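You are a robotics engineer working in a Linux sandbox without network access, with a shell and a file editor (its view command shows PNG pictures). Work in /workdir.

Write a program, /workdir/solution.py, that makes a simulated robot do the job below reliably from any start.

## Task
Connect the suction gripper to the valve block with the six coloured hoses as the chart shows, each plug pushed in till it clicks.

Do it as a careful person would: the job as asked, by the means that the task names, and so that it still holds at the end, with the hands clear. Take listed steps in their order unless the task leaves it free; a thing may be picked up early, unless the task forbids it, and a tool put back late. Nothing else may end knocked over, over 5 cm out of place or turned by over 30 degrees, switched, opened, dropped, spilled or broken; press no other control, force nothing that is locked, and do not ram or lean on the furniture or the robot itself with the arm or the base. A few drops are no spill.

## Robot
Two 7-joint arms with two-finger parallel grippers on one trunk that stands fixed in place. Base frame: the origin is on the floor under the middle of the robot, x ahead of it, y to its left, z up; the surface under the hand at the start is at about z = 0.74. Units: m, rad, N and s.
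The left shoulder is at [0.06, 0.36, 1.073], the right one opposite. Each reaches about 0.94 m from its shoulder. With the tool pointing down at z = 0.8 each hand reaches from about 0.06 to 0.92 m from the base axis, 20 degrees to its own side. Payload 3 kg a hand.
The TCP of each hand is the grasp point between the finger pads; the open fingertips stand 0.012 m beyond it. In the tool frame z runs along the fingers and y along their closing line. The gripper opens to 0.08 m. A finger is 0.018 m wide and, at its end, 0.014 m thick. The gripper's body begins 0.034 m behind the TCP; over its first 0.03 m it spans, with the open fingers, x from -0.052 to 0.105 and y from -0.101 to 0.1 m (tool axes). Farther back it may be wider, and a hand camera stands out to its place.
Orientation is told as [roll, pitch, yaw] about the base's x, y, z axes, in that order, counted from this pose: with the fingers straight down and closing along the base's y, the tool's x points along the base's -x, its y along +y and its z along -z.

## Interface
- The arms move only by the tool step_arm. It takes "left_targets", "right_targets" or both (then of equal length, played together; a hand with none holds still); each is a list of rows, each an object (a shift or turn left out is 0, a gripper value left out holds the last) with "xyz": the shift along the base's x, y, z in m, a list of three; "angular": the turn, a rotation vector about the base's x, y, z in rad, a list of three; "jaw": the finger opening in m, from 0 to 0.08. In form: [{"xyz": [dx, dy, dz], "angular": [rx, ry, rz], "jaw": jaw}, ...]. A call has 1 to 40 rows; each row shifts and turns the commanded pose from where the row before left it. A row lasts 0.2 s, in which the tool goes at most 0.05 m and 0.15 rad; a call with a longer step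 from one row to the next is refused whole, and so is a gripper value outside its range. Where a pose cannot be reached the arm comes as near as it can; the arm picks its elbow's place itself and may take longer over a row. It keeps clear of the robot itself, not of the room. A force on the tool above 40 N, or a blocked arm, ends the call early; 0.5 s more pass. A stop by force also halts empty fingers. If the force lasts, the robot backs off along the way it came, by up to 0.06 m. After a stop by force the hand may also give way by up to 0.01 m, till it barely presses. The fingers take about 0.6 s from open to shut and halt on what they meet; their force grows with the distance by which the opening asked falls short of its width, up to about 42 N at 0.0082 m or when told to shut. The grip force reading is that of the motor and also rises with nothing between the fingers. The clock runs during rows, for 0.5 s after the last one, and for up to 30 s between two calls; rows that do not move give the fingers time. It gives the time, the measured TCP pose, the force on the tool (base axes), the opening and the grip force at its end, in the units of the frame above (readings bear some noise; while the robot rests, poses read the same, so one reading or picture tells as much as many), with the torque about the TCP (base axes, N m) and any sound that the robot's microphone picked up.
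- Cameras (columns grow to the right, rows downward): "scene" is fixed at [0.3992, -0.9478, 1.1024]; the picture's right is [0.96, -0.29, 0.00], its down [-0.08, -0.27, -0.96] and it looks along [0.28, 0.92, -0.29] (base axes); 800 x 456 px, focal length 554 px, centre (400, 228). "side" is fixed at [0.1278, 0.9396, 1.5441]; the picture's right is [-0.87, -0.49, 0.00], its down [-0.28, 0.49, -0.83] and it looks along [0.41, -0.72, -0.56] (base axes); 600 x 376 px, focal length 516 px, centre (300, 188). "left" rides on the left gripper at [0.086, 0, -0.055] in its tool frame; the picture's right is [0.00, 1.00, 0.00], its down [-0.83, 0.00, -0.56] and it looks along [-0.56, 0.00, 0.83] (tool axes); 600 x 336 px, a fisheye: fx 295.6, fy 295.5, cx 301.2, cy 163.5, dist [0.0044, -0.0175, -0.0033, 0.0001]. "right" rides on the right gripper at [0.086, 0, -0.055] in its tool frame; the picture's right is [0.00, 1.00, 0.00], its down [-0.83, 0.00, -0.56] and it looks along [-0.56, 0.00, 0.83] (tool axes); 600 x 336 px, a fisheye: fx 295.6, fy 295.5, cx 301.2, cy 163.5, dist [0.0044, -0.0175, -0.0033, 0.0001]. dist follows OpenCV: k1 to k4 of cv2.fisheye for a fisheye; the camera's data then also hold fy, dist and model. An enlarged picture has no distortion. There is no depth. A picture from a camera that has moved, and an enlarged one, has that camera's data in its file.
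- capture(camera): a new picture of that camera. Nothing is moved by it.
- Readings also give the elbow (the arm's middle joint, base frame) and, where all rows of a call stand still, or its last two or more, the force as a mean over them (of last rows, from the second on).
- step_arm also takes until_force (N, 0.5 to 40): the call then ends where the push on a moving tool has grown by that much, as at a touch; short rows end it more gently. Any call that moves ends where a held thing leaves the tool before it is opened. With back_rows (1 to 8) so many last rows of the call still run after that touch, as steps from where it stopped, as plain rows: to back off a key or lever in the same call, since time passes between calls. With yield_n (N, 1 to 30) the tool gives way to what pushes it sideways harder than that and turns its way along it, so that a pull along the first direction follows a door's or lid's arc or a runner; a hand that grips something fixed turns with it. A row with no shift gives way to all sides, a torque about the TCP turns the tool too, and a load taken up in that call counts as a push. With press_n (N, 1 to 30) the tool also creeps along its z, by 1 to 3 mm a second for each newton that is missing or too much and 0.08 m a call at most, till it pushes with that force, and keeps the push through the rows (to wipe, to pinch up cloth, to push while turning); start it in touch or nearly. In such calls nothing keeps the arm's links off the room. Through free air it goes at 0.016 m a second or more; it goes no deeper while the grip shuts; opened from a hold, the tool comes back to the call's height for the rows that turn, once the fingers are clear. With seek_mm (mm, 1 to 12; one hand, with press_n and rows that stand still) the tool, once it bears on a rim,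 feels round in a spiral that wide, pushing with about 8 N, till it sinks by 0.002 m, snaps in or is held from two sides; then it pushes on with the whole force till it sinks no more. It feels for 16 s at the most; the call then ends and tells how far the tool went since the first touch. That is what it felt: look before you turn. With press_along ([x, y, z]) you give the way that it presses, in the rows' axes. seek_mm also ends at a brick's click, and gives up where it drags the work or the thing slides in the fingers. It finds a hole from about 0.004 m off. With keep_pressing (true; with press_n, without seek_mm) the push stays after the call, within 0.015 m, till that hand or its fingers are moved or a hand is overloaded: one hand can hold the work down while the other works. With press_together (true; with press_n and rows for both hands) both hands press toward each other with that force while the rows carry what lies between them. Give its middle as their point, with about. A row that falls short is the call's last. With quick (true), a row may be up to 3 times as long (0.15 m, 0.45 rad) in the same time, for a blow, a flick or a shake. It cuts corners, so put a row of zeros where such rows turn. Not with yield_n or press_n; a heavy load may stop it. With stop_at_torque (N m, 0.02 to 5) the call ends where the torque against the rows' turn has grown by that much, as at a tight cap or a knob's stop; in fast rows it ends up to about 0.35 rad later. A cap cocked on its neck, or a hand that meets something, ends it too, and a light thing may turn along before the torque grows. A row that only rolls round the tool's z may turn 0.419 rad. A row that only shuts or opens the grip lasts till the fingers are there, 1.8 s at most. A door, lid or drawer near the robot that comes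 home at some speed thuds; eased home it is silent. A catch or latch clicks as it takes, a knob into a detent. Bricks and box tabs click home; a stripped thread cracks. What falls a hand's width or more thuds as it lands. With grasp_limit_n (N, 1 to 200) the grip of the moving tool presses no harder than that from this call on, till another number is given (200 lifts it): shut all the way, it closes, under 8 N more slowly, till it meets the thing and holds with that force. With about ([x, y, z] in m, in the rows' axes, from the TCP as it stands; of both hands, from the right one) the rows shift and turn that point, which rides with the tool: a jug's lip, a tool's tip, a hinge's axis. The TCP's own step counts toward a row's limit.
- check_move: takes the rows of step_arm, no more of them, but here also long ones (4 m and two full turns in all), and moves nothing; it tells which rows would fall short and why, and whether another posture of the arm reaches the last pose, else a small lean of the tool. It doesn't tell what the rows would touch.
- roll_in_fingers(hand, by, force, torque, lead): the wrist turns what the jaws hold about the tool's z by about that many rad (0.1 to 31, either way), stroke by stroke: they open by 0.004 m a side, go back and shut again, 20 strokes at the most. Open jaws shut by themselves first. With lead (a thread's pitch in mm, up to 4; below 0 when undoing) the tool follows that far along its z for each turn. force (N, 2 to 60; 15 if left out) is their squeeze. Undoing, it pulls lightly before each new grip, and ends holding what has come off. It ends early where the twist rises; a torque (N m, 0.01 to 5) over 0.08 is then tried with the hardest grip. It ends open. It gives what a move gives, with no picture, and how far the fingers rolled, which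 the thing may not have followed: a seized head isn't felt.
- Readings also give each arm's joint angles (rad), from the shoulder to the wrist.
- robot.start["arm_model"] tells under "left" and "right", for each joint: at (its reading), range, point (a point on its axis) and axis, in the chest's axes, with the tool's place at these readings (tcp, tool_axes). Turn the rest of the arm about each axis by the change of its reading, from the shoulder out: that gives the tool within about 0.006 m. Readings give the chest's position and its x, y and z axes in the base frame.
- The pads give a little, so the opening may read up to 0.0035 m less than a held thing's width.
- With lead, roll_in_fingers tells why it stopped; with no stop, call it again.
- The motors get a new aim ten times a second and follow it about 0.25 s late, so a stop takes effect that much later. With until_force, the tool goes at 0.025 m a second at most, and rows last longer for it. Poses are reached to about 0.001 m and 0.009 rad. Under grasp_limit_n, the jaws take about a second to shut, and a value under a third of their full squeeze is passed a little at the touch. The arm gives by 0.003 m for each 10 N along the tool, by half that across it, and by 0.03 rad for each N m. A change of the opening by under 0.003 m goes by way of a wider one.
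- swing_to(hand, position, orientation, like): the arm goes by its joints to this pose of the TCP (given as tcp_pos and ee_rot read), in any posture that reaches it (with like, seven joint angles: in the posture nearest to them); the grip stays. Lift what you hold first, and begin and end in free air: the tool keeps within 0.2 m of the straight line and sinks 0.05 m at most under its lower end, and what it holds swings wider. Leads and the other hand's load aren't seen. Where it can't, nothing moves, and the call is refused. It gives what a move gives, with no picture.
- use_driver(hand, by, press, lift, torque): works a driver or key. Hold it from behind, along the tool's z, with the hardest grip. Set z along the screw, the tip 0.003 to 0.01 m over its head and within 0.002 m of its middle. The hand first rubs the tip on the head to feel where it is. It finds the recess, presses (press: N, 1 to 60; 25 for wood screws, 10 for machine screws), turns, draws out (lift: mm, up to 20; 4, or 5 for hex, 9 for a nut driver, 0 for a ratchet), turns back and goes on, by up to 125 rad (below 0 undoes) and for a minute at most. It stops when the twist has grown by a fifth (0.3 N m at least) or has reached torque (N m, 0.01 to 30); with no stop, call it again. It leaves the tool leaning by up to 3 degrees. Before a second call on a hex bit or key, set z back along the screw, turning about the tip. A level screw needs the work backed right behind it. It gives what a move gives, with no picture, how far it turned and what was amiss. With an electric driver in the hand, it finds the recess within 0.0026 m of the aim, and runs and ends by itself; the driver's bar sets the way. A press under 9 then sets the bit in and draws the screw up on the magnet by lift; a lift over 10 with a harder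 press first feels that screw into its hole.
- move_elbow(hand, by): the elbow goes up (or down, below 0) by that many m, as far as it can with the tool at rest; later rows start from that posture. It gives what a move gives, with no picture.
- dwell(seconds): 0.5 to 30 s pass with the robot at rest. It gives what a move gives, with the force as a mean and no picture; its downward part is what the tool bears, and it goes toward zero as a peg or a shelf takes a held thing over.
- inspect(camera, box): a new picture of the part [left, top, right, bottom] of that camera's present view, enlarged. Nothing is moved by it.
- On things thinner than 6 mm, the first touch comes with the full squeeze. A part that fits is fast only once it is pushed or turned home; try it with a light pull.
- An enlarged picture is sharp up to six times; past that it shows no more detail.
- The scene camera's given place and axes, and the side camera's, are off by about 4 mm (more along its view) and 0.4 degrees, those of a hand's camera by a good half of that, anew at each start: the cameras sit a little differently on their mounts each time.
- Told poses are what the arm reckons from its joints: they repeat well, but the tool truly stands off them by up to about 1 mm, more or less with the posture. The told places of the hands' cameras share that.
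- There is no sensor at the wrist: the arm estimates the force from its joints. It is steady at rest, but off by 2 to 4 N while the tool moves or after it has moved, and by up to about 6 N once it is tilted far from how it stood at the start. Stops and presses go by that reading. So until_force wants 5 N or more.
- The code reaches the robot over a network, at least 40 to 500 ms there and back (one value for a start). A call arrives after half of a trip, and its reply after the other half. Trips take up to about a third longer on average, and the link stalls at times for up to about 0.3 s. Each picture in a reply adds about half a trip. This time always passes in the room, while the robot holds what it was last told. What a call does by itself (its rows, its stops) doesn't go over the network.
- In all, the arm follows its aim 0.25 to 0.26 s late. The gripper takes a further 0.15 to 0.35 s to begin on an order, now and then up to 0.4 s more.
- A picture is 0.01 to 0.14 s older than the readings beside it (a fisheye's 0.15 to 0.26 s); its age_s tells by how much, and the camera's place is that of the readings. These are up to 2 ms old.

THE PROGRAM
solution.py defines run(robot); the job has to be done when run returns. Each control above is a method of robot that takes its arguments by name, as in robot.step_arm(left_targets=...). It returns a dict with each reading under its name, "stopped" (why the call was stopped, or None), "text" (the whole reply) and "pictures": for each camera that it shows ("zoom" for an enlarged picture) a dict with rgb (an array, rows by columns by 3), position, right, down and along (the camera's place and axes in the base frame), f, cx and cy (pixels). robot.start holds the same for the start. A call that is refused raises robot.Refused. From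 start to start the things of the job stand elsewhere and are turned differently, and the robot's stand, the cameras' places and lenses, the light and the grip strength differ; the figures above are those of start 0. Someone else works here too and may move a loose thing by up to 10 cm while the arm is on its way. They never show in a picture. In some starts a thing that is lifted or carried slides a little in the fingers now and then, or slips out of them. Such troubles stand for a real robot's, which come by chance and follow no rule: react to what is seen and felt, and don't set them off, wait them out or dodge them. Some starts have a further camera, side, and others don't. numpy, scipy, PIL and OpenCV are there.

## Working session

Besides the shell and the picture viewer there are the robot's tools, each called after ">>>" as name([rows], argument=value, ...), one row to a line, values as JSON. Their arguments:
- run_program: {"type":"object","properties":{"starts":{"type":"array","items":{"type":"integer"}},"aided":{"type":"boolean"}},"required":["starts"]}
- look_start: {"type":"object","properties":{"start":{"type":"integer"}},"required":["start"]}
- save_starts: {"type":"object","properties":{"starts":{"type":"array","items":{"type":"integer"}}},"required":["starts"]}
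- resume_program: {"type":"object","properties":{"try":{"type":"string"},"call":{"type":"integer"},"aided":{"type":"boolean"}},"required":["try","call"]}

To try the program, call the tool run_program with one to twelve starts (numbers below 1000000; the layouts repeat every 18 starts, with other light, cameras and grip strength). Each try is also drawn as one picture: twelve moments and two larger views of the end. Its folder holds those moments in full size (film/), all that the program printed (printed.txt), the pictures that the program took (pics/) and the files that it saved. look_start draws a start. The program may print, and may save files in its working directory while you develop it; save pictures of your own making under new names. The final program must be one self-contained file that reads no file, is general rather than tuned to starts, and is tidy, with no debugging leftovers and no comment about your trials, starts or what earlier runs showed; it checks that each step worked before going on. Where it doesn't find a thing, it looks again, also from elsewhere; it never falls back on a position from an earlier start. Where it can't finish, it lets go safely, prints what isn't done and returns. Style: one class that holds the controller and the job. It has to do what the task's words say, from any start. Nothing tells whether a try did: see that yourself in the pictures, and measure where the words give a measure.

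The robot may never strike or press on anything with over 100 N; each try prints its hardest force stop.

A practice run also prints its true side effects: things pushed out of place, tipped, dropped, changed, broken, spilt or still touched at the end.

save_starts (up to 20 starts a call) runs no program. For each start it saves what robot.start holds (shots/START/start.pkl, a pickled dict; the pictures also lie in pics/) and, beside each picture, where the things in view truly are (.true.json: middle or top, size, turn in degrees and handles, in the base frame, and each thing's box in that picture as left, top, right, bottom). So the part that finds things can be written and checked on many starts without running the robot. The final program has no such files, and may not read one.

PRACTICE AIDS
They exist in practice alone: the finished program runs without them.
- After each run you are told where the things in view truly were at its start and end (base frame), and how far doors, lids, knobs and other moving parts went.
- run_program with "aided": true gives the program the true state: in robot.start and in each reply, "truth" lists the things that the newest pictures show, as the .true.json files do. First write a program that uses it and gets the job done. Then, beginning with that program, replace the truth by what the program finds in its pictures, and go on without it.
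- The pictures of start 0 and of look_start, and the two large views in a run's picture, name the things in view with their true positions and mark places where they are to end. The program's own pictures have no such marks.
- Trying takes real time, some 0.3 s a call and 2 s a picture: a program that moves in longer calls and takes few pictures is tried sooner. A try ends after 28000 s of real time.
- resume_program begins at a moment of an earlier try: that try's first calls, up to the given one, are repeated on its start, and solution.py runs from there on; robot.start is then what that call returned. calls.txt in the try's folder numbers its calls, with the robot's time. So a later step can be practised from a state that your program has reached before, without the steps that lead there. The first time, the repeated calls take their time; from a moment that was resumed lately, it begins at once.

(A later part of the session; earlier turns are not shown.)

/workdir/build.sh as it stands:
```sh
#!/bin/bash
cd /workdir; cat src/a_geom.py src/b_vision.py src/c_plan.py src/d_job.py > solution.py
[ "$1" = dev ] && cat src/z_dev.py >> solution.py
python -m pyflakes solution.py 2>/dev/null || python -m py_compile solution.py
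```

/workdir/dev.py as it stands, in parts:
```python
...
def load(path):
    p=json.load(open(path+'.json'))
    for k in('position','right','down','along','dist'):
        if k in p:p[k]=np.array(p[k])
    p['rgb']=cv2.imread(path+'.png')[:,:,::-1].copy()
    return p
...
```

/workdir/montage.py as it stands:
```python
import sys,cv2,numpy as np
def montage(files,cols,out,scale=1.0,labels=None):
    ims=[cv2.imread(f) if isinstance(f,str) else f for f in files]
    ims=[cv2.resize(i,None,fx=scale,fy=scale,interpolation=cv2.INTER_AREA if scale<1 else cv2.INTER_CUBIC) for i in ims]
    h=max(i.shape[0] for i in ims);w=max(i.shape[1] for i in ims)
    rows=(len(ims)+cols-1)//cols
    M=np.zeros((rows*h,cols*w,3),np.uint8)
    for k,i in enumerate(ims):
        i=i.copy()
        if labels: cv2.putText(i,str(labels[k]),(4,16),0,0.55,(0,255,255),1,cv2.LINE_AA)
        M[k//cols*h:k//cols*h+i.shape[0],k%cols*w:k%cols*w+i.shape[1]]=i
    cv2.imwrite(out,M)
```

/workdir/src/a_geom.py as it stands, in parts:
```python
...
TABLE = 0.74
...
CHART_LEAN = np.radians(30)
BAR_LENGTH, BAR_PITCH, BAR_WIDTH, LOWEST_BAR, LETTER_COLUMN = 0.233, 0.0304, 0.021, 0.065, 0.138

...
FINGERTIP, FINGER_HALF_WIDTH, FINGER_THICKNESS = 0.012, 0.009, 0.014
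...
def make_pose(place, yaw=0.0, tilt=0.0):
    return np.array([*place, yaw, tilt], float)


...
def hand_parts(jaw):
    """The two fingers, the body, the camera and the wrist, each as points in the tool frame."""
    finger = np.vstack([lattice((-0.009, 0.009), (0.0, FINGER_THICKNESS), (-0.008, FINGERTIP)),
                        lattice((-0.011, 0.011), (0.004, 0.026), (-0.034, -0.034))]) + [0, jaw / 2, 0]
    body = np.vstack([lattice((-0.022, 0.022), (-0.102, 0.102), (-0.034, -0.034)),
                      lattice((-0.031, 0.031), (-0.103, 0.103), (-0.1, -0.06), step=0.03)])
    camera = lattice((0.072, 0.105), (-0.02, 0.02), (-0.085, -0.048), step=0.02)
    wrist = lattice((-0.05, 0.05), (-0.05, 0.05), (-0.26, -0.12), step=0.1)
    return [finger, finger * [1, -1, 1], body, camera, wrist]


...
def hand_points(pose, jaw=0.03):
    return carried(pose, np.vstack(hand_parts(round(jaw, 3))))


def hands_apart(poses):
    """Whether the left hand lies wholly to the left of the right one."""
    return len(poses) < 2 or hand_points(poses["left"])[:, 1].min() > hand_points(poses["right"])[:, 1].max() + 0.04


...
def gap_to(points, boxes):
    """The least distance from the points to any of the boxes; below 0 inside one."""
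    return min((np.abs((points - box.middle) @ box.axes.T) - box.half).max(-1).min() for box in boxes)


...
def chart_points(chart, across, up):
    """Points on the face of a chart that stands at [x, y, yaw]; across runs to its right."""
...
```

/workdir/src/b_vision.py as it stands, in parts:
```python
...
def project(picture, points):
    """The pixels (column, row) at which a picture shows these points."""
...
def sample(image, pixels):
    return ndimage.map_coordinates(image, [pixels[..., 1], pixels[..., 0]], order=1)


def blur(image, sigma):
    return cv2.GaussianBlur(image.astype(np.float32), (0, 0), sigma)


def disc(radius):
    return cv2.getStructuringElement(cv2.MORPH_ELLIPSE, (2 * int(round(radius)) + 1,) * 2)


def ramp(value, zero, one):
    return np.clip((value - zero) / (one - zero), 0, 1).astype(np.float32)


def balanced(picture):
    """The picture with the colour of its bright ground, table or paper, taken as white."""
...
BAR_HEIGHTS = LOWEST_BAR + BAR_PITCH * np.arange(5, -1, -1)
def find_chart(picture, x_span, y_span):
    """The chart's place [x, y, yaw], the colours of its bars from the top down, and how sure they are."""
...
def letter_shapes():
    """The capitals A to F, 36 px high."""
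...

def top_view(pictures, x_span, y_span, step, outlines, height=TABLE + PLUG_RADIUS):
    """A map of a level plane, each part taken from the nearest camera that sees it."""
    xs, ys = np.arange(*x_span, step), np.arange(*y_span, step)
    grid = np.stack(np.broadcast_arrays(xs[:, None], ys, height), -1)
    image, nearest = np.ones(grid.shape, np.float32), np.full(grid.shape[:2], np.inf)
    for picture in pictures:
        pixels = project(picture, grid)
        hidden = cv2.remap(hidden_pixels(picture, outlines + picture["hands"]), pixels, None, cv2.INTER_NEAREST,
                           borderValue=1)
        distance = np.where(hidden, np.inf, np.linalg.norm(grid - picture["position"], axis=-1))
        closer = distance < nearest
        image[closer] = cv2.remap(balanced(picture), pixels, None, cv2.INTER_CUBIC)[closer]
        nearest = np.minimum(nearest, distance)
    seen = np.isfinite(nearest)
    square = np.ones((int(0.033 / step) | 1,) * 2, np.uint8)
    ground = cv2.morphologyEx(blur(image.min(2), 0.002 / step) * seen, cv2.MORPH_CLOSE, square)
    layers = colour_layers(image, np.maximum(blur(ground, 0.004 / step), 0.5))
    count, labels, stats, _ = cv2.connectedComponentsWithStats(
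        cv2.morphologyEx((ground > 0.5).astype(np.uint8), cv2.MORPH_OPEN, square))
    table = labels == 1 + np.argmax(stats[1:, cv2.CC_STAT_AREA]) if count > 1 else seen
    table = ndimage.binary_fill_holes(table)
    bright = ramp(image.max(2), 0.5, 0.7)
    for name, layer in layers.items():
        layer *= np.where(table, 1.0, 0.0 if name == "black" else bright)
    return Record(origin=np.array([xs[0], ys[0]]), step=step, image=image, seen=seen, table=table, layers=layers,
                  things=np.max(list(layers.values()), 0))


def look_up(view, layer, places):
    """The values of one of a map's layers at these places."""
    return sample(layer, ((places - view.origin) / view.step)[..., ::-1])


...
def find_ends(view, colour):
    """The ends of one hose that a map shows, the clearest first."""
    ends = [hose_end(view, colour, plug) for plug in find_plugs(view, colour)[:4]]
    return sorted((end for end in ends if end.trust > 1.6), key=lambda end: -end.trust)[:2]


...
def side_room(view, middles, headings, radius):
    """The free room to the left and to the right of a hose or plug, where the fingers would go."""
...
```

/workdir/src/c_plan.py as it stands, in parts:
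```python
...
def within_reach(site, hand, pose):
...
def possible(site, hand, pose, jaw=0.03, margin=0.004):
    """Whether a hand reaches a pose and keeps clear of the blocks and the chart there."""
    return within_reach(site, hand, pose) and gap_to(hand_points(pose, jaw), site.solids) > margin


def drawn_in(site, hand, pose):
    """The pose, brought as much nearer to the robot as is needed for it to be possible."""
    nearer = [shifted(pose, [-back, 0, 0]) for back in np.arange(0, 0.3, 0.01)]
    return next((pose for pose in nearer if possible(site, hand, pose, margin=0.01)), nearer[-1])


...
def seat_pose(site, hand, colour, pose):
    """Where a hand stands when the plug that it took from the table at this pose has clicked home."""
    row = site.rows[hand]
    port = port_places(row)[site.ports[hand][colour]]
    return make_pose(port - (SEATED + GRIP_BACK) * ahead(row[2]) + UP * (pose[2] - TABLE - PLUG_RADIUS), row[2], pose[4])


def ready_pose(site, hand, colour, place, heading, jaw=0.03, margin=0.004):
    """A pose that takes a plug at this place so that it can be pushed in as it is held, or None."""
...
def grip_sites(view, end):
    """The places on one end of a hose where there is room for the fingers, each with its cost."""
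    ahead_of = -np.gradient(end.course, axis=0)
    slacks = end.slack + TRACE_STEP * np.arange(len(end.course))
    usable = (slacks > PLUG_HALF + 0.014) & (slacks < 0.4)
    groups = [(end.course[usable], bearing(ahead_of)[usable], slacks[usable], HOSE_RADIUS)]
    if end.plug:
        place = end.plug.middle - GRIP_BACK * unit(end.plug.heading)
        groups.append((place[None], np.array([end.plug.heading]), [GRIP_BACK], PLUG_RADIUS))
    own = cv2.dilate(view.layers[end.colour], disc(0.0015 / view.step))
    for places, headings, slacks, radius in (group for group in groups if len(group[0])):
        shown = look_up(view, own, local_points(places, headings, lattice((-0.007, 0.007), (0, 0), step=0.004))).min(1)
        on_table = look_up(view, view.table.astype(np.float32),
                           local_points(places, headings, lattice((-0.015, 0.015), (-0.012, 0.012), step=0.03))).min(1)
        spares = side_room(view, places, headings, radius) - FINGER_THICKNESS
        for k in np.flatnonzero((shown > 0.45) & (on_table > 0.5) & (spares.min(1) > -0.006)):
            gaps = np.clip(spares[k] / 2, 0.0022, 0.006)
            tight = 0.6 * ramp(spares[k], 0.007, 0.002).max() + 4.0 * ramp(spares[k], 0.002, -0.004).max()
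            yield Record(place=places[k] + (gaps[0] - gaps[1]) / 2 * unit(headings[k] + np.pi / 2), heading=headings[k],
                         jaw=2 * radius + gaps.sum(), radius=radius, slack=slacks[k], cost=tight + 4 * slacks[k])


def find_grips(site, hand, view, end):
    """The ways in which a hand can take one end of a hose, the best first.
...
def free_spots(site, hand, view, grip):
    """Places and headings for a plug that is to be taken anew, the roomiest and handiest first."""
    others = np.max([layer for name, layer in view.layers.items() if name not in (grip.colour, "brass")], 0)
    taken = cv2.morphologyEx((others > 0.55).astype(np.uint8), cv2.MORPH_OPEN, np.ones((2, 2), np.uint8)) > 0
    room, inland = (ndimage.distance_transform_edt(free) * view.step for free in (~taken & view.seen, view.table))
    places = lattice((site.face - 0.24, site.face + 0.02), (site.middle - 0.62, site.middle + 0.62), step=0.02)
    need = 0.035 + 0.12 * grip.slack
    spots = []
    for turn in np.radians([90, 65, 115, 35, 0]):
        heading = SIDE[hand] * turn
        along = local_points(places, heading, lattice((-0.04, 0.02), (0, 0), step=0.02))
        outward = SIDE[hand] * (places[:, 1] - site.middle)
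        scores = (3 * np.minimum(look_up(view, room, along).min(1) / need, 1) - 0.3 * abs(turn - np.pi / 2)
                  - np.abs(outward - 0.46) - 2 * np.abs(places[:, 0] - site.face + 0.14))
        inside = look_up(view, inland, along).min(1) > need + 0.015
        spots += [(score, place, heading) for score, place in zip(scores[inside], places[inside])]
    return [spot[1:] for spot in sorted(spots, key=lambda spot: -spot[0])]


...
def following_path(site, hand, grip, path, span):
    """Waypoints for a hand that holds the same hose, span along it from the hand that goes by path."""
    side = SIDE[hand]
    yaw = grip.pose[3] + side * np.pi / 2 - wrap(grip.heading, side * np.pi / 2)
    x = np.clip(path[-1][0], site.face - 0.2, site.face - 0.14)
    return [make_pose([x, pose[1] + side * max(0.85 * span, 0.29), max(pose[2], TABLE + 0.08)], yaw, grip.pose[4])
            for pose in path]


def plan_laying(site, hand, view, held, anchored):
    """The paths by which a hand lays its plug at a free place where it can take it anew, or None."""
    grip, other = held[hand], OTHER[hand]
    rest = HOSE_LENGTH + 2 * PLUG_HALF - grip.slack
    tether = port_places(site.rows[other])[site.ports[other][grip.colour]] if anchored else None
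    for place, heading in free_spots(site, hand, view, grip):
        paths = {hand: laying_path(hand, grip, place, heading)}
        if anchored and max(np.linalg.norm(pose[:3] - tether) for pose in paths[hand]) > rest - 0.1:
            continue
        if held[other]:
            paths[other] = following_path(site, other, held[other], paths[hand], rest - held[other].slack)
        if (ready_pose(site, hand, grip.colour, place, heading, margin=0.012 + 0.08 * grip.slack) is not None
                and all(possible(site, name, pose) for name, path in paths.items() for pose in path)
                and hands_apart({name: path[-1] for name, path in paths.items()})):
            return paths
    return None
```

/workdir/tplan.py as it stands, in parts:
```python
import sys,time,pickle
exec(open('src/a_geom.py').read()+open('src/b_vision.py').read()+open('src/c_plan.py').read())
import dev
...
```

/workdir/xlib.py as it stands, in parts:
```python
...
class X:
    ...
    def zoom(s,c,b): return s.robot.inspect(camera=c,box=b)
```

View /workdir/v/a.png

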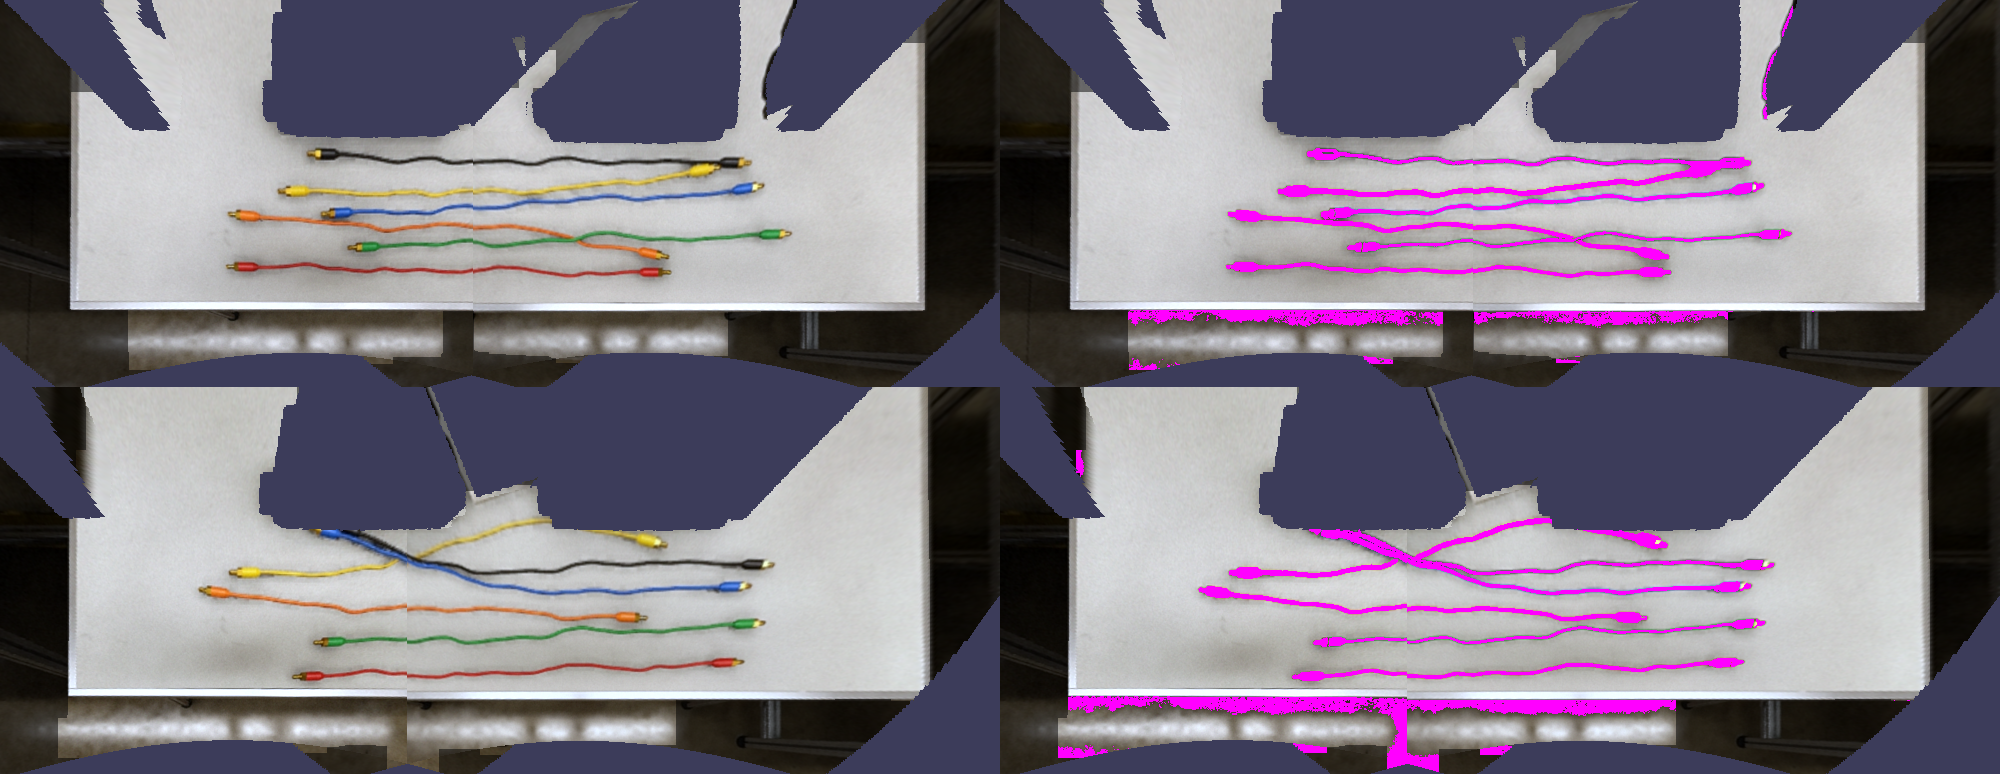

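```bash
cd /workdir; python - <<'E'
s=open('src/b_vision.py').read()
a=s.index('    count, labels, stats, _ = cv2.connectedComponentsWithStats(\n        cv2.morphologyEx((ground'); b=s.index('    bright = ramp(image.max(2)')
s=s[:a]+'''    table = table_outline(seen & (image.max(2) > 0.55), step)
'''+s[b:]
s=s.replace('''def top_view(''','''def table_outline(bright, step):
    """The part of a map that is table: the hull of its largest bright patch."""
    patches = cv2.morphologyEx(cv2.morphologyEx(bright.astype(np.uint8), cv2.MORPH_CLOSE, disc(0.005 / step)),
                               cv2.MORPH_OPEN, disc(0.008 / step))
    table = np.zeros_like(patches)
    outlines, _ = cv2.findContours(patches, cv2.RETR_EXTERNAL, cv2.CHAIN_APPROX_SIMPLE)
    if outlines:
        cv2.fillConvexPoly(table, cv2.convexHull(max(outlines, key=cv2.contourArea)), 1)
    return table > 0


def top_view(''')
open('src/b_vision.py','w').write(s)
s=open('src/a_geom.py').read()
s=s.replace("(0.004, 0.026), (-0.034, -0.034)","(0.0, 0.026), (-0.034, -0.034)")
open('src/a_geom.py','w').write(s)
E
cat > /tmp/t.py <<'E'
import sys; sys.argv=['',1]; sys.path.insert(0,'.')
exec(open('tplan.py').read())
e=sorted(find_ends(view,'orange'),key=lambda e:e.place[1])[0]
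print(e.plug, [(g.slack,g.cost) for g in list(grip_sites(view,e))[-3:]])
print(side_room(view,e.plug.middle[None],np.array([e.plug.heading]),.007))
g=find_grips(site,'right',view,e)[0]
print(g, free_spots(site,'right',view,g)[:3], site.rows, chart)
for t in (.26,.38,.15):
    p=make_pose([.635,-.3,.7545],-1.57,t); sp=seat_pose(site,'right','orange',p); print(possible(site,'right',p),within_reach(site,'right',sp),[gap_to(hand_points(sp),[b]) for b in site.solids])
E
python /tmp/t.py | sed 's/np.float[0-9]*//g; s/array//g'
```

```text
1 red [(2.52), (2.46)] set() {'l': ('R', 0.0), 'r': ('R', 0.0)}  0.4 0.0
1 ora [(2.56), (2.5)] set() {'l': ('R', 0.0), 'r': ('d0.12', 1.5)} {'r': ([ 0.516,  0.237, -0.611]), 'l': ([0.574, 0.662, 1.571])} 0.4 0.6
1 yel [(2.47), (2.14)] {'blue', 'black'} {'l': ('d0.01', 1.0)} {'l': ([0.614, 0.301, 1.571])} 0.8 0.1
1 gre [(2.45), (2.3)] set() {'l': ('R', 0.0), 'r': ('R', 0.0)}  0.4 0.0
1 blu [(2.37), (2.26)] set() {'r': ('d0.17', 1.7)} {'r': ([ 0.634, -0.484, -1.571])} 0.6 0.0
1 bla [(2.32), (1.91)] set() {'l': ('d0.01', 1.0), 'r': ('R', 0.1)} {'l': ([ 0.614,  0.301, -1.571]), 'r': ([ 0.614, -0.218, -1.571])} 0.8 0.0
namespace(middle=([ 0.628, -0.348]), heading=(-1.6478942897085367), clarity=(1.579951948459401)) [((0.3895), (1.558)), ((0.3955), (1.582)), (0.008, (3.4653335))]
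[[0.027 0.011]]
namespace(place=([ 0.632, -0.229]), heading=(-1.8620466597952283), jaw=(0.014875000000000003), radius=0.0025, slack=(0.1195), cost=(1.478), colour='orange', pose=([ 0.632, -0.229,  0.752, -1.862,  0.   ]), ready=False) [(([ 0.634, -0.631]), (-1.5707963267948966)), (([ 0.634, -0.651]), (-1.5707963267948966)), (([ 0.614, -0.631]), (-1.5707963267948966))] {'left': ([ 0.775,  0.057, -0.001]), 'right': ([ 0.774, -0.36 , -0.001])} [ 0.887 -0.314  0.328]
True True [(0.20607860205442002), (0.2200786020544201), (0.1860786020544201), (0.010980159245373891), (0.030966743791359348), (0.031717523574083445), (0.1287967678847992)]
True True [(0.2060739950626052), (0.22007399506260522), (0.18607399506260522), (0.010690972646855541), (0.03269097264685557), (0.030690972646855552), (0.1286941813611762)]
True True [(0.20608314406340855), (0.22008314406340862), (0.18608314406340862), (0.008405855564244648), (0.023814384532398588), (0.03280780270889235), (0.12743339099614256)]
```

```bash
cd /workdir; python - <<'E'
s=open('src/c_plan.py').read()
s=s.replace("spares = side_room(view, places, headings, radius) - FINGER_THICKNESS","spares = side_room(view, places, headings, radius) + 1.5 * view.step - FINGER_THICKNESS")
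s=s.replace('''    return [make_pose([x, pose[1] + side * max(0.85 * span, 0.29), max(pose[2], TABLE + 0.08)], yaw, grip.pose[4])
            for pose in path]''','''    places = [[x, pose[1] + side * max(0.85 * span, 0.29), max(pose[2], TABLE + 0.08)] for pose in path]
    return [drawn_in(site, hand, make_pose(place, yaw, grip.pose[4]), 0.12) for place in places]''')
s=s.replace('''def drawn_in(site, hand, pose):''','''def drawn_in(site, hand, pose, most=0.3):''').replace("np.arange(0, 0.3, 0.01)","np.arange(0, most, 0.01)")
s=s.replace("inside = look_up(view, inland, along).min(1) > need + 0.015","inside = (look_up(view, inland, along).min(1) > need + 0.015) & (outward > 0)")
s=s.replace('''        if held[other]:
            paths[other] = following_path(site, other, held[other], paths[hand], rest - held[other].slack)
        if (ready_pose(site, hand, grip.colour, place, heading, margin=0.012 + 0.08 * grip.slack) is not None
                and all(possible(site, name, pose) for name, path in paths.items() for pose in path)
                and hands_apart({name: path[-1] for name, path in paths.items()})):
            return paths''','''        if ready_pose(site, hand, grip.colour, place, heading, margin=0.012 + 0.08 * grip.slack) is None:
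            continue
        if held[other]:
            paths[other] = following_path(site, other, held[other], paths[hand], rest - held[other].slack)
        if (all(possible(site, name, pose) for name, path in paths.items() for pose in path)
                and hands_apart({name: path[-1] for name, path in paths.items()})):
            return paths''')
open('src/c_plan.py','w').write(s)
E
./build.sh dev; python tplan.py 1 | sed 's/np.float[0-9]*//g; s/array//g'
```

```text
1 red [(2.52), (2.46)] set() {'l': ('R', 0.0), 'r': ('R', 0.0)}  0.4 0.0
1 ora [(2.56), (2.5)] set() {'l': ('R', 0.0), 'r': ('d0.12', 1.5)} {'r': ([ 0.634, -0.052, -1.571]), 'l': ([0.634, 0.373, 1.571])} 0.4 1.1
1 yel [(2.47), (2.14)] {'blue', 'black'} {'l': ('d0.01', 1.0)} {'l': ([0.614, 0.301, 1.571])} 1.1 0.1
1 gre [(2.45), (2.3)] set() {'l': ('R', 0.0), 'r': ('R', 0.0)}  0.5 0.0
1 blu [(2.37), (2.26)] set() {'r': ('d0.17', 1.7)} {'r': ([ 0.634, -0.484, -1.571])} 0.8 0.1
1 bla [(2.32), (1.91)] set() {'l': ('d0.01', 1.0), 'r': ('R', 0.0)} {'l': ([ 0.614,  0.301, -1.571]), 'r': ([ 0.614, -0.218, -1.571])} 1.1 0.1
```

>>> run_program(starts=[0,3,5,6])

```text
start 0: the program ran to its end; ended at 32 s after 30 calls; force stops 0; side effects: none; picture: runs/007_start0/film.png
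truly, at the start (base frame, m): blue hose middle [0.671, -0.115, 0.743]; blue hose plug middle [0.652, 0.196, 0.747], turned -176.0 degrees; blue hose plug middle [0.692, -0.426, 0.747], turned -170.0 degrees; red hose middle [0.569, 0.025, 0.743]; red hose plug middle [0.572, 0.337, 0.747], turned 179.0 degrees; red hose plug middle [0.566, -0.286, 0.747], turned 179.0 degrees; yellow hose middle [0.693, -0.051, 0.743]; yellow hose plug middle [0.685, 0.261, 0.747], turned -179.0 degrees; yellow hose plug middle [0.72, -0.361, 0.747], turned -170.0 degrees; green hose middle [0.615, -0.155, 0.744]; green hose plug middle [0.602, 0.156, 0.747], turned -177.0 degrees; green hose plug middle [0.623, -0.466, 0.747], turned -178.0 degrees; black hose middle [0.735, -0.095, 0.743]; black hose plug middle [0.74, 0.217, 0.747], turned 179.0 degrees; black hose plug middle [0.73, -0.406, 0.747], turned 179.0 degrees; orange hose middle [0.631, 0.024, 0.743]
truly, at the end (base frame, m): blue hose middle [0.671, -0.115, 0.743]; blue hose plug middle [0.652, 0.196, 0.747], turned -176.0 degrees; blue hose plug middle [0.692, -0.426, 0.747], turned -170.0 degrees; red hose middle [0.569, 0.025, 0.743]; red hose plug middle [0.572, 0.337, 0.747], turned 179.0 degrees; red hose plug middle [0.566, -0.286, 0.747], turned 179.0 degrees; yellow hose middle [0.693, -0.051, 0.743]; yellow hose plug middle [0.685, 0.261, 0.747], turned -179.0 degrees; yellow hose plug middle [0.72, -0.361, 0.747], turned -170.0 degrees; green hose middle [0.615, -0.155, 0.744]; green hose plug middle [0.602, 0.156, 0.747], turned -177.0 degrees; green hose plug middle [0.623, -0.466, 0.747], turned -178.0 degrees; black hose middle [0.735, -0.095, 0.743]; black hose plug middle [0.74, 0.217, 0.747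], turned 179.0 degrees; black hose plug middle [0.73, -0.406, 0.747], turned 179.0 degrees; orange hose middle [0.631, 0.024, 0.743]
No hose is connected: the chart could not be read.
clock 31.6 wall 100

start 3: the program ran to its end; ended at 43 s after 30 calls; force stops 0; side effects: none; picture: runs/007_start3/film.png
truly, at the start (base frame, m): blue hose middle [0.697, -0.139, 0.744]; blue hose plug middle [0.721, 0.162, 0.747], turned 157.0 degrees; blue hose plug middle [0.718, -0.448, 0.747], turned 178.0 degrees; red hose middle [0.542, 0.088, 0.743]; red hose plug middle [0.55, 0.399, 0.747], turned 179.0 degrees; red hose plug middle [0.525, -0.223, 0.747], turned 173.0 degrees; yellow hose middle [0.722, 0.074, 0.745]; yellow hose plug middle [0.738, 0.384, 0.747], turned -178.0 degrees; yellow hose plug middle [0.641, -0.22, 0.747], turned 150.0 degrees; green hose middle [0.566, 0.001, 0.743]; green hose plug middle [0.592, 0.311, 0.747], turned 175.0 degrees; green hose plug middle [0.538, -0.309, 0.747], turned 172.0 degrees; black hose middle [0.666, -0.07, 0.743]; black hose plug middle [0.662, 0.241, 0.747], turned 179.0 degrees; black hose plug middle [0.676, -0.382, 0.747], turned -179.0 degrees; orange hose middle [0.662, -0.01, 0.748]
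truly, at the end (base frame, m): blue hose middle [0.697, -0.139, 0.744]; blue hose plug middle [0.721, 0.162, 0.747], turned 157.0 degrees; blue hose plug middle [0.718, -0.448, 0.747], turned 178.0 degrees; red hose middle [0.542, 0.088, 0.743]; red hose plug middle [0.55, 0.399, 0.747], turned 179.0 degrees; red hose plug middle [0.525, -0.223, 0.747], turned 173.0 degrees; yellow hose middle [0.722, 0.074, 0.745]; yellow hose plug middle [0.738, 0.384, 0.747], turned -178.0 degrees; yellow hose plug middle [0.641, -0.22, 0.747], turned 150.0 degrees; green hose middle [0.566, 0.001, 0.743]; green hose plug middle [0.592, 0.311, 0.747], turned 175.0 degrees; green hose plug middle [0.538, -0.309, 0.747], turned 172.0 degrees; black hose middle [0.666, -0.07, 0.743]; black hose plug middle [0.662, 0.241, 0.747], turned 179.0 degrees; black hose plug middle [0.676, -0.382, 0.747], turned -179.0 degrees; orange hose middle [0.662, -0.01, 0.748]
No hose is connected: the chart could not be read.
clock 41.5 wall 104

start 5: the program ran to its end; ended at 35 s after 30 calls; force stops 0; side effects: none; picture: runs/007_start5/film.png
truly, at the start (base frame, m): blue hose middle [0.657, -0.072, 0.744]; blue hose plug middle [0.594, 0.229, 0.747], turned -160.0 degrees; blue hose plug middle [0.658, -0.381, 0.747], turned 179.0 degrees; red hose middle [0.556, -0.057, 0.743]; red hose plug middle [0.557, 0.255, 0.747], turned 180.0 degrees; red hose plug middle [0.555, -0.368, 0.747], turned 180.0 degrees; yellow hose middle [0.69, 0.098, 0.743]; yellow hose plug middle [0.655, 0.406, 0.747], turned -176.0 degrees; yellow hose plug middle [0.701, -0.212, 0.747], turned -177.0 degrees; green hose middle [0.603, -0.12, 0.743]; green hose plug middle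 [0.591, 0.192, 0.747], turned -175.0 degrees; green hose plug middle [0.614, -0.431, 0.747], turned -178.0 degrees; black hose middle [0.719, -0.052, 0.743]; black hose plug middle [0.729, 0.26, 0.747], turned 178.0 degrees; black hose plug middle [0.709, -0.363, 0.747], turned 178.0 degrees; orange hose middle [0.664, 0.061, 0.744]
truly, at the end (base frame, m): blue hose middle [0.657, -0.072, 0.744]; blue hose plug middle [0.594, 0.229, 0.747], turned -160.0 degrees; blue hose plug middle [0.658, -0.381, 0.747], turned 179.0 degrees; red hose middle [0.556, -0.057, 0.743]; red hose plug middle [0.557, 0.255, 0.747], turned 180.0 degrees; red hose plug middle [0.555, -0.368, 0.747], turned 180.0 degrees; yellow hose middle [0.69, 0.098, 0.743]; yellow hose plug middle [0.655, 0.406, 0.747], turned -176.0 degrees; yellow hose plug middle [0.701, -0.212, 0.747], turned -177.0 degrees; green hose middle [0.603, -0.12, 0.743]; green hose plug middle [0.591, 0.192, 0.747], turned -175.0 degrees; green hose plug middle [0.614, -0.431, 0.747], turned -178.0 degrees; black hose middle [0.719, -0.052, 0.743]; black hose plug middle [0.729, 0.26, 0.747], turned 178.0 degrees; black hose plug middle [0.709, -0.363, 0.747], turned 178.0 degrees; orange hose middle [0.664, 0.061, 0.744]
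No hose is connected: the chart could not be read.
clock 34.3 wall 104

start 6: the program ran to its end; ended at 46 s after 30 calls; force stops 0; side effects: none; picture: runs/007_start6/film.png
truly, at the start (base frame, m): blue hose middle [0.67, -0.083, 0.743]; blue hose plug middle [0.662, 0.229, 0.747], turned -178.0 degrees; blue hose plug middle [0.679, -0.394, 0.747], turned -178.0 degrees; red hose middle [0.573, 0.052, 0.743]; red hose plug middle [0.593, 0.362, 0.747], turned 177.0 degrees; red hose plug middle [0.55, -0.259, 0.747], turned 176.0 degrees; yellow hose middle [0.742, 0.033, 0.744]; yellow hose plug middle [0.778, 0.342, 0.747], turned -7.0 degrees; yellow hose plug middle [0.702, -0.276, 0.747], turned -8.0 degrees; green hose middle [0.605, -0.151, 0.744]; green hose plug middle [0.556, 0.155, 0.747], turned -163.0 degrees; green hose plug middle [0.636, -0.461, 0.747], turned -175.0 degrees; black hose middle [0.733, 0.007, 0.744]; black hose plug middle [0.728, 0.315, 0.747], turned 171.0 degrees; black hose plug middle [0.722, -0.299, 0.747], turned 165.0 degrees; orange hose middle [0.614, -0.068, 0.744]
truly, at the end (base frame, m): blue hose middle [0.67, -0.083, 0.743]; blue hose plug middle [0.662, 0.229, 0.747], turned -178.0 degrees; blue hose plug middle [0.679, -0.394, 0.747], turned -178.0 degrees; red hose middle [0.573, 0.052, 0.743]; red hose plug middle [0.593, 0.362, 0.747], turned 177.0 degrees; red hose plug middle [0.55, -0.259, 0.747], turned 176.0 degrees; yellow hose middle [0.742, 0.033, 0.744]; yellow hose plug middle [0.778, 0.342, 0.747], turned -7.0 degrees; yellow hose plug middle [0.702, -0.276, 0.747], turned -8.0 degrees; green hose middle [0.605, -0.151, 0.744]; green hose plug middle [0.556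, 0.155, 0.747], turned -163.0 degrees; green hose plug middle [0.636, -0.461, 0.747], turned -175.0 degrees; black hose middle [0.733, 0.007, 0.744]; black hose plug middle [0.728, 0.315, 0.747], turned 171.0 degrees; black hose plug middle [0.722, -0.299, 0.747], turned 165.0 degrees; orange hose middle [0.614, -0.068, 0.744]
No hose is connected: the chart could not be read.
clock 44.6 wall 109
```

```bash
cd /workdir; grep -h "letters\|fit_ports\|blocks" runs/007_start*/log.txt | cut -c1-260 | head -12; head -8 runs/007_start0/log.txt; ls runs/007_start0/pics | grep png | tr '\n' ' '; python -c "
from montage import montage; import glob
f=sorted(glob.glob('runs/007_start0/pics/*.png')); print(len(f))
f=[x for x in f if '000_' not in x]
montage(f[2:8],3,'v/a.png',0.8,[x[-14:] for x in f[2:8]])"
```

```text
   6.4 fit_ports (array([ 0.775 ,  0.1551, -0.0014]), np.float32(0.867232))
   6.4 fit_ports (array([ 0.7753, -0.254 , -0.0011]), np.float32(0.98343545))
   6.4 blocks {'left': array([ 0.775 ,  0.1551, -0.0014]), 'right': array([ 0.7753, -0.254 , -0.0011])} right {'left': array([-0.0001, -0.0018,  0.001 ]), 'right': array([-0.0022,  0.001 ,  0.0002])}
  12.6 letters ([np.int64(2), np.int64(0), np.int64(4), np.int64(1), np.int64(5), np.int64(3)], np.float64(0.0)) [ 0.953 -0.07   0.185]
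  19.0 letters ([np.int64(2), np.int64(0), np.int64(4), np.int64(1), np.int64(5), np.int64(3)], np.float64(0.0)) [ 0.9494 -0.071   0.1719]
  24.9 letters ([np.int64(2), np.int64(0), np.int64(4), np.int64(1), np.int64(5), np.int64(3)], np.float64(0.0)) [ 0.9519 -0.0703  0.1919]
  31.6 letters ([np.int64(2), np.int64(0), np.int64(4), np.int64(1), np.int64(5), np.int64(3)], np.float64(0.0)) [ 0.9498 -0.0672  0.1756]
   7.9 fit_ports (array([ 0.7748,  0.156 , -0.0009]), np.float32(0.9519392))
   7.9 fit_ports (array([ 0.7739, -0.2534, -0.0007]), np.float32(0.9903958))
   7.9 blocks {'left': array([ 0.7748,  0.156 , -0.0009]), 'right': array([ 0.7739, -0.2534, -0.0007])} right {'left': array([-0.0003,  0.0001, -0.0007]), 'right': array([-0.0006, -0.0014,  0.0056])}
  16.8 letters ([np.int64(2), np.int64(0), np.int64(4), np.int64(1), np.int64(5), np.int64(3)], np.float64(0.0)) [ 0.9397 -0.0694  0.1498]
  25.0 letters ([np.int64(2), np.int64(0), np.int64(4), np.int64(1), np.int64(5), np.int64(3)], np.float64(0.0)) [ 0.9366 -0.0695  0.1371]
   2.2     #1 l n=8  [0.5095, 0.2497, 1.0353] [0.0, 0.0, 0.0] err [-0.5 -0.3  0.3] F [1.6, 0.5, -1.0] w 0.0801
   2.2     #1 r n=8  [0.5099, -0.25, 1.0346] [0.0, 0.0, 0.002] err [-0.1  0.  -0.4] F [-0.8, -1.1, -0.6] w 0.0801
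   6.4     #4 l n=12  [0.7157, 0.1535, 0.8897] [0.0, -0.197, 0.0] err [-0.3 -0.5 -0.3] F [1.5, 0.7, -0.1] w 0.0801
   6.4     #4 r n=12  [0.7139, -0.2513, 0.8893] [-0.003, -0.195, -0.002] err [-0.1  0.7 -0.7] F [-1.8, -0.1, 0.0] w 0.0801
   6.4 fit_ports (array([ 0.775 ,  0.1551, -0.0014]), np.float32(0.867232))
   6.4 fit_ports (array([ 0.7753, -0.254 , -0.0011]), np.float32(0.98343545))
   6.4 blocks {'left': array([ 0.775 ,  0.1551, -0.0014]), 'right': array([ 0.7753, -0.254 , -0.0011])} right {'left': array([-0.0001, -0.0018,  0.001 ]), 'right': array([-0.0022,  0.001 ,  0.0002])}
   9.5     #7 l n=10  [0.6245, 0.1202, 1.0356] [-0.005, -0.398, 0.002] err [-0.5 -0.4  0.6] F [1.1, 1.0, 0.2] w 0.0801
000_left.png 000_right.png 000_scene.png 000_side.png 002_left.png 003_right.png 006_left.png 007_right.png 009_left.png 010_right.png 013_right.png 014_zoom.png 016_left.png 017_right.png 020_right.png 021_zoom.png 023_left.png 024_right.png 027_right.png 028_zoom.png 030_left.png 031_right.png 034_right.png 035_zoom.png 24
```

View /workdir/v/a.png

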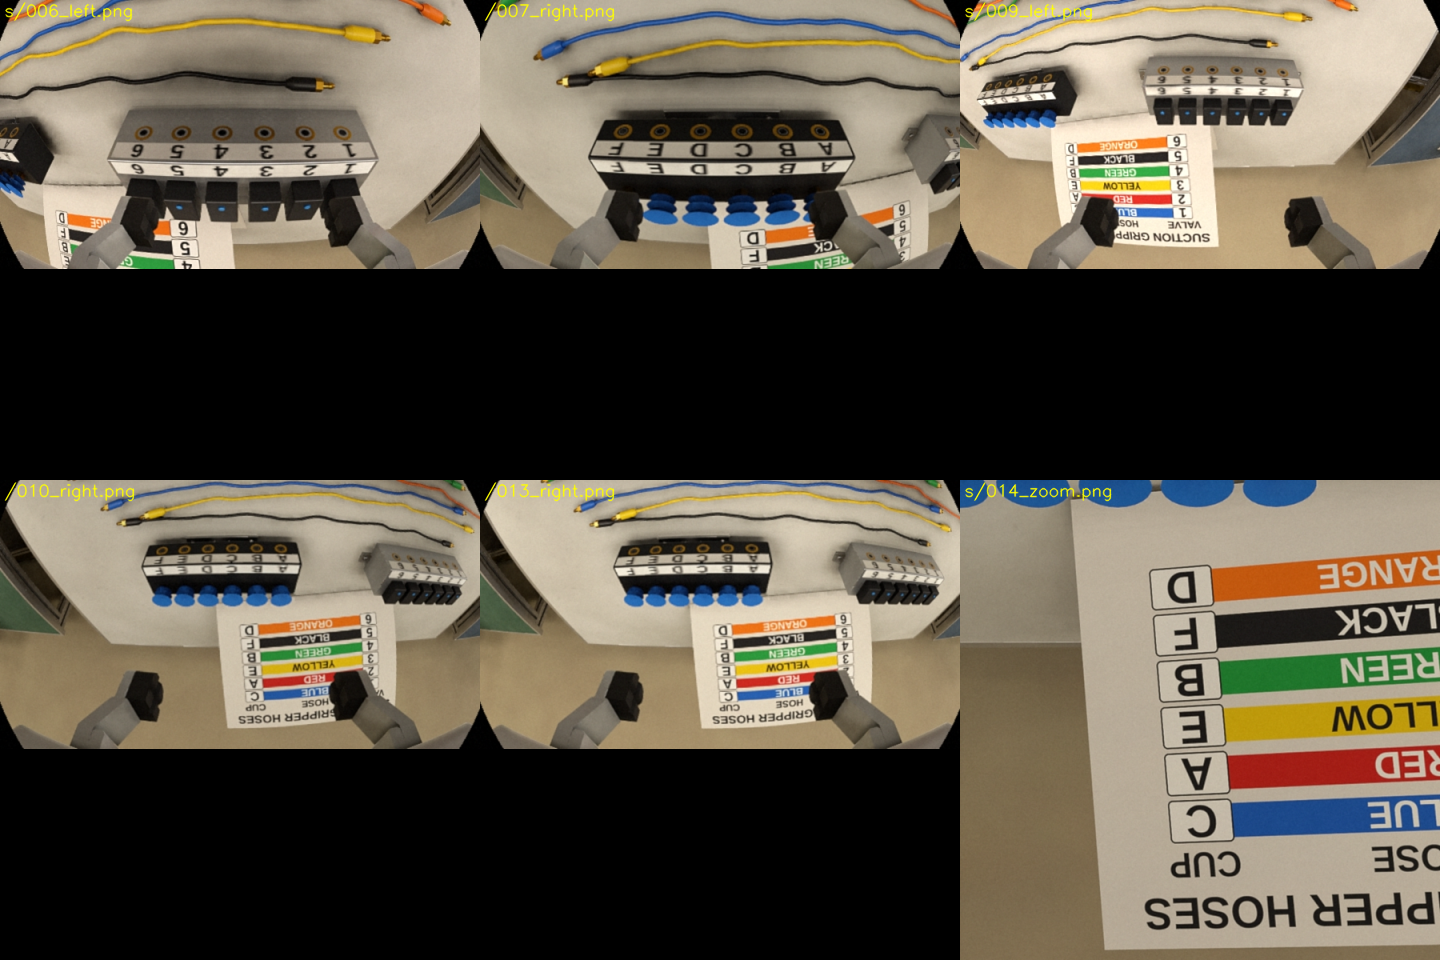

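```bash
cd /workdir; cat > /tmp/t.py <<'E'
import sys; sys.path.insert(0,'.')
exec(open('src/a_geom.py').read()+open('src/b_vision.py').read())
import dev,glob
np.set_printoptions(precision=2,suppress=True)
rows=[]
for s in (0,3,5,6):
  for f in sorted(glob.glob(f'runs/007_start{s}/pics/*zoom.png'))[:2]:
    z=dev.load(f[:-4]); n=int(f.split('/')[-1][:3]); p=dev.load(glob.glob(f'runs/007_start{s}/pics/{n-1:03d}_*.png')[0][:-4])
    chart,c,cl=find_chart(p,(0.85,1.0),(-.2,.1))
    grey = balanced(z).mean(2)
    across, up = np.meshgrid(np.arange(-36, 37) * 0.0005, np.arange(32, -33, -1) * 0.0005)
    cells=[sample(grey,project(z,chart_points(chart, LETTER_COLUMN + across.ravel(), h + up.ravel()))).reshape(across.shape) for h in BAR_HEIGHTS]
    M=np.array([[cv2.matchTemplate(blur(-c,1),t,cv2.TM_CCOEFF_NORMED).max() for t in letter_shapes()] for c in cells])
    print(s,chart,'%.2f'%cl,M[range(6),[2,0,4,1,5,3]]); rows.append(np.hstack(cells))
rows.append(np.hstack([1-np.pad(t,((9,10),(13,14))) for t in letter_shapes()]))
cv2.imwrite('v/a.png',np.vstack(rows)*220)
E
python /tmp/t.py
```

```text
0 [ 0.95 -0.07  0.18] 0.62 [0.48 0.73 0.66 0.49 0.78 0.42]
0 [ 0.95 -0.07  0.17] 0.92 [0.49 0.73 0.67 0.52 0.78 0.45]
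3 [ 0.95 -0.07  0.15] 0.80 [0.41 0.68 0.6  0.39 0.74 0.34]
3 [ 0.94 -0.06  0.14] 0.74 [0.12 0.16 0.22 0.13 0.23 0.08]
5 [ 0.92 -0.06 -0.15] 0.79 [0.43 0.71 0.61 0.42 0.74 0.46]
5 [ 0.91 -0.06 -0.17] 0.89 [0.45 0.71 0.63 0.44 0.75 0.39]
6 [ 0.92 -0.01 -0.09] 0.54 [0.45 0.71 0.63 0.45 0.75 0.39]
6 [ 0.92 -0.01 -0.11] 0.84 [0.47 0.72 0.65 0.48 0.76 0.42][ WARN:0@3.045] global loadsave.cpp:1063 imwrite_ Unsupported depth image for selected encoder is fallbacked to CV_8U.
```

View /workdir/v/a.png

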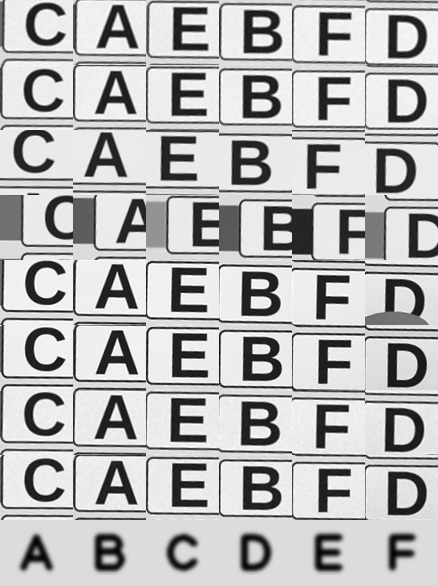

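```bash
cd /workdir; sed -i 's/np.meshgrid(np.arange(-36, 37) \* 0.0005, np.arange(32, -33, -1) \* 0.0005)/np.meshgrid(np.arange(-56, 57) * 0.00061, np.arange(38, -35, -1) * 0.00061)/' src/b_vision.py /tmp/t.py; sed -i 's/0.065, 0.138/0.065, 0.142/' src/a_geom.py; sed -i '/^rows.append(np.hstack(\[1-/d; s/M\[range(6),\[2,0,4,1,5,3\]\])/M[range(6),[2,0,4,1,5,3]],read_letters(z,chart)[1])/' /tmp/t.py; python /tmp/t.py 2>/dev/null; ./build.sh dev
```

```text
0 [ 0.95 -0.07  0.18] 0.62 [0.88 0.89 0.91 0.9  0.91 0.91] 0.29287189245224
0 [ 0.95 -0.07  0.17] 0.92 [0.88 0.89 0.91 0.9  0.9  0.9 ] 0.29503297805786133
3 [ 0.95 -0.07  0.15] 0.80 [0.86 0.88 0.9  0.89 0.93 0.89] 0.2798309922218323
3 [ 0.94 -0.06  0.14] 0.74 [0.87 0.87 0.9  0.9  0.92 0.9 ] 0.29326099157333374
5 [ 0.92 -0.06 -0.15] 0.79 [0.87 0.87 0.9  0.89 0.91 0.76] 0.28130918741226196
5 [ 0.91 -0.06 -0.17] 0.89 [0.87 0.87 0.9  0.89 0.91 0.89] 0.29239749908447266
6 [ 0.92 -0.01 -0.09] 0.54 [0.88 0.88 0.9  0.9  0.92 0.89] 0.2986074686050415
6 [ 0.92 -0.01 -0.11] 0.84 [0.87 0.88 0.9  0.89 0.91 0.9 ] 0.2883232831954956
```

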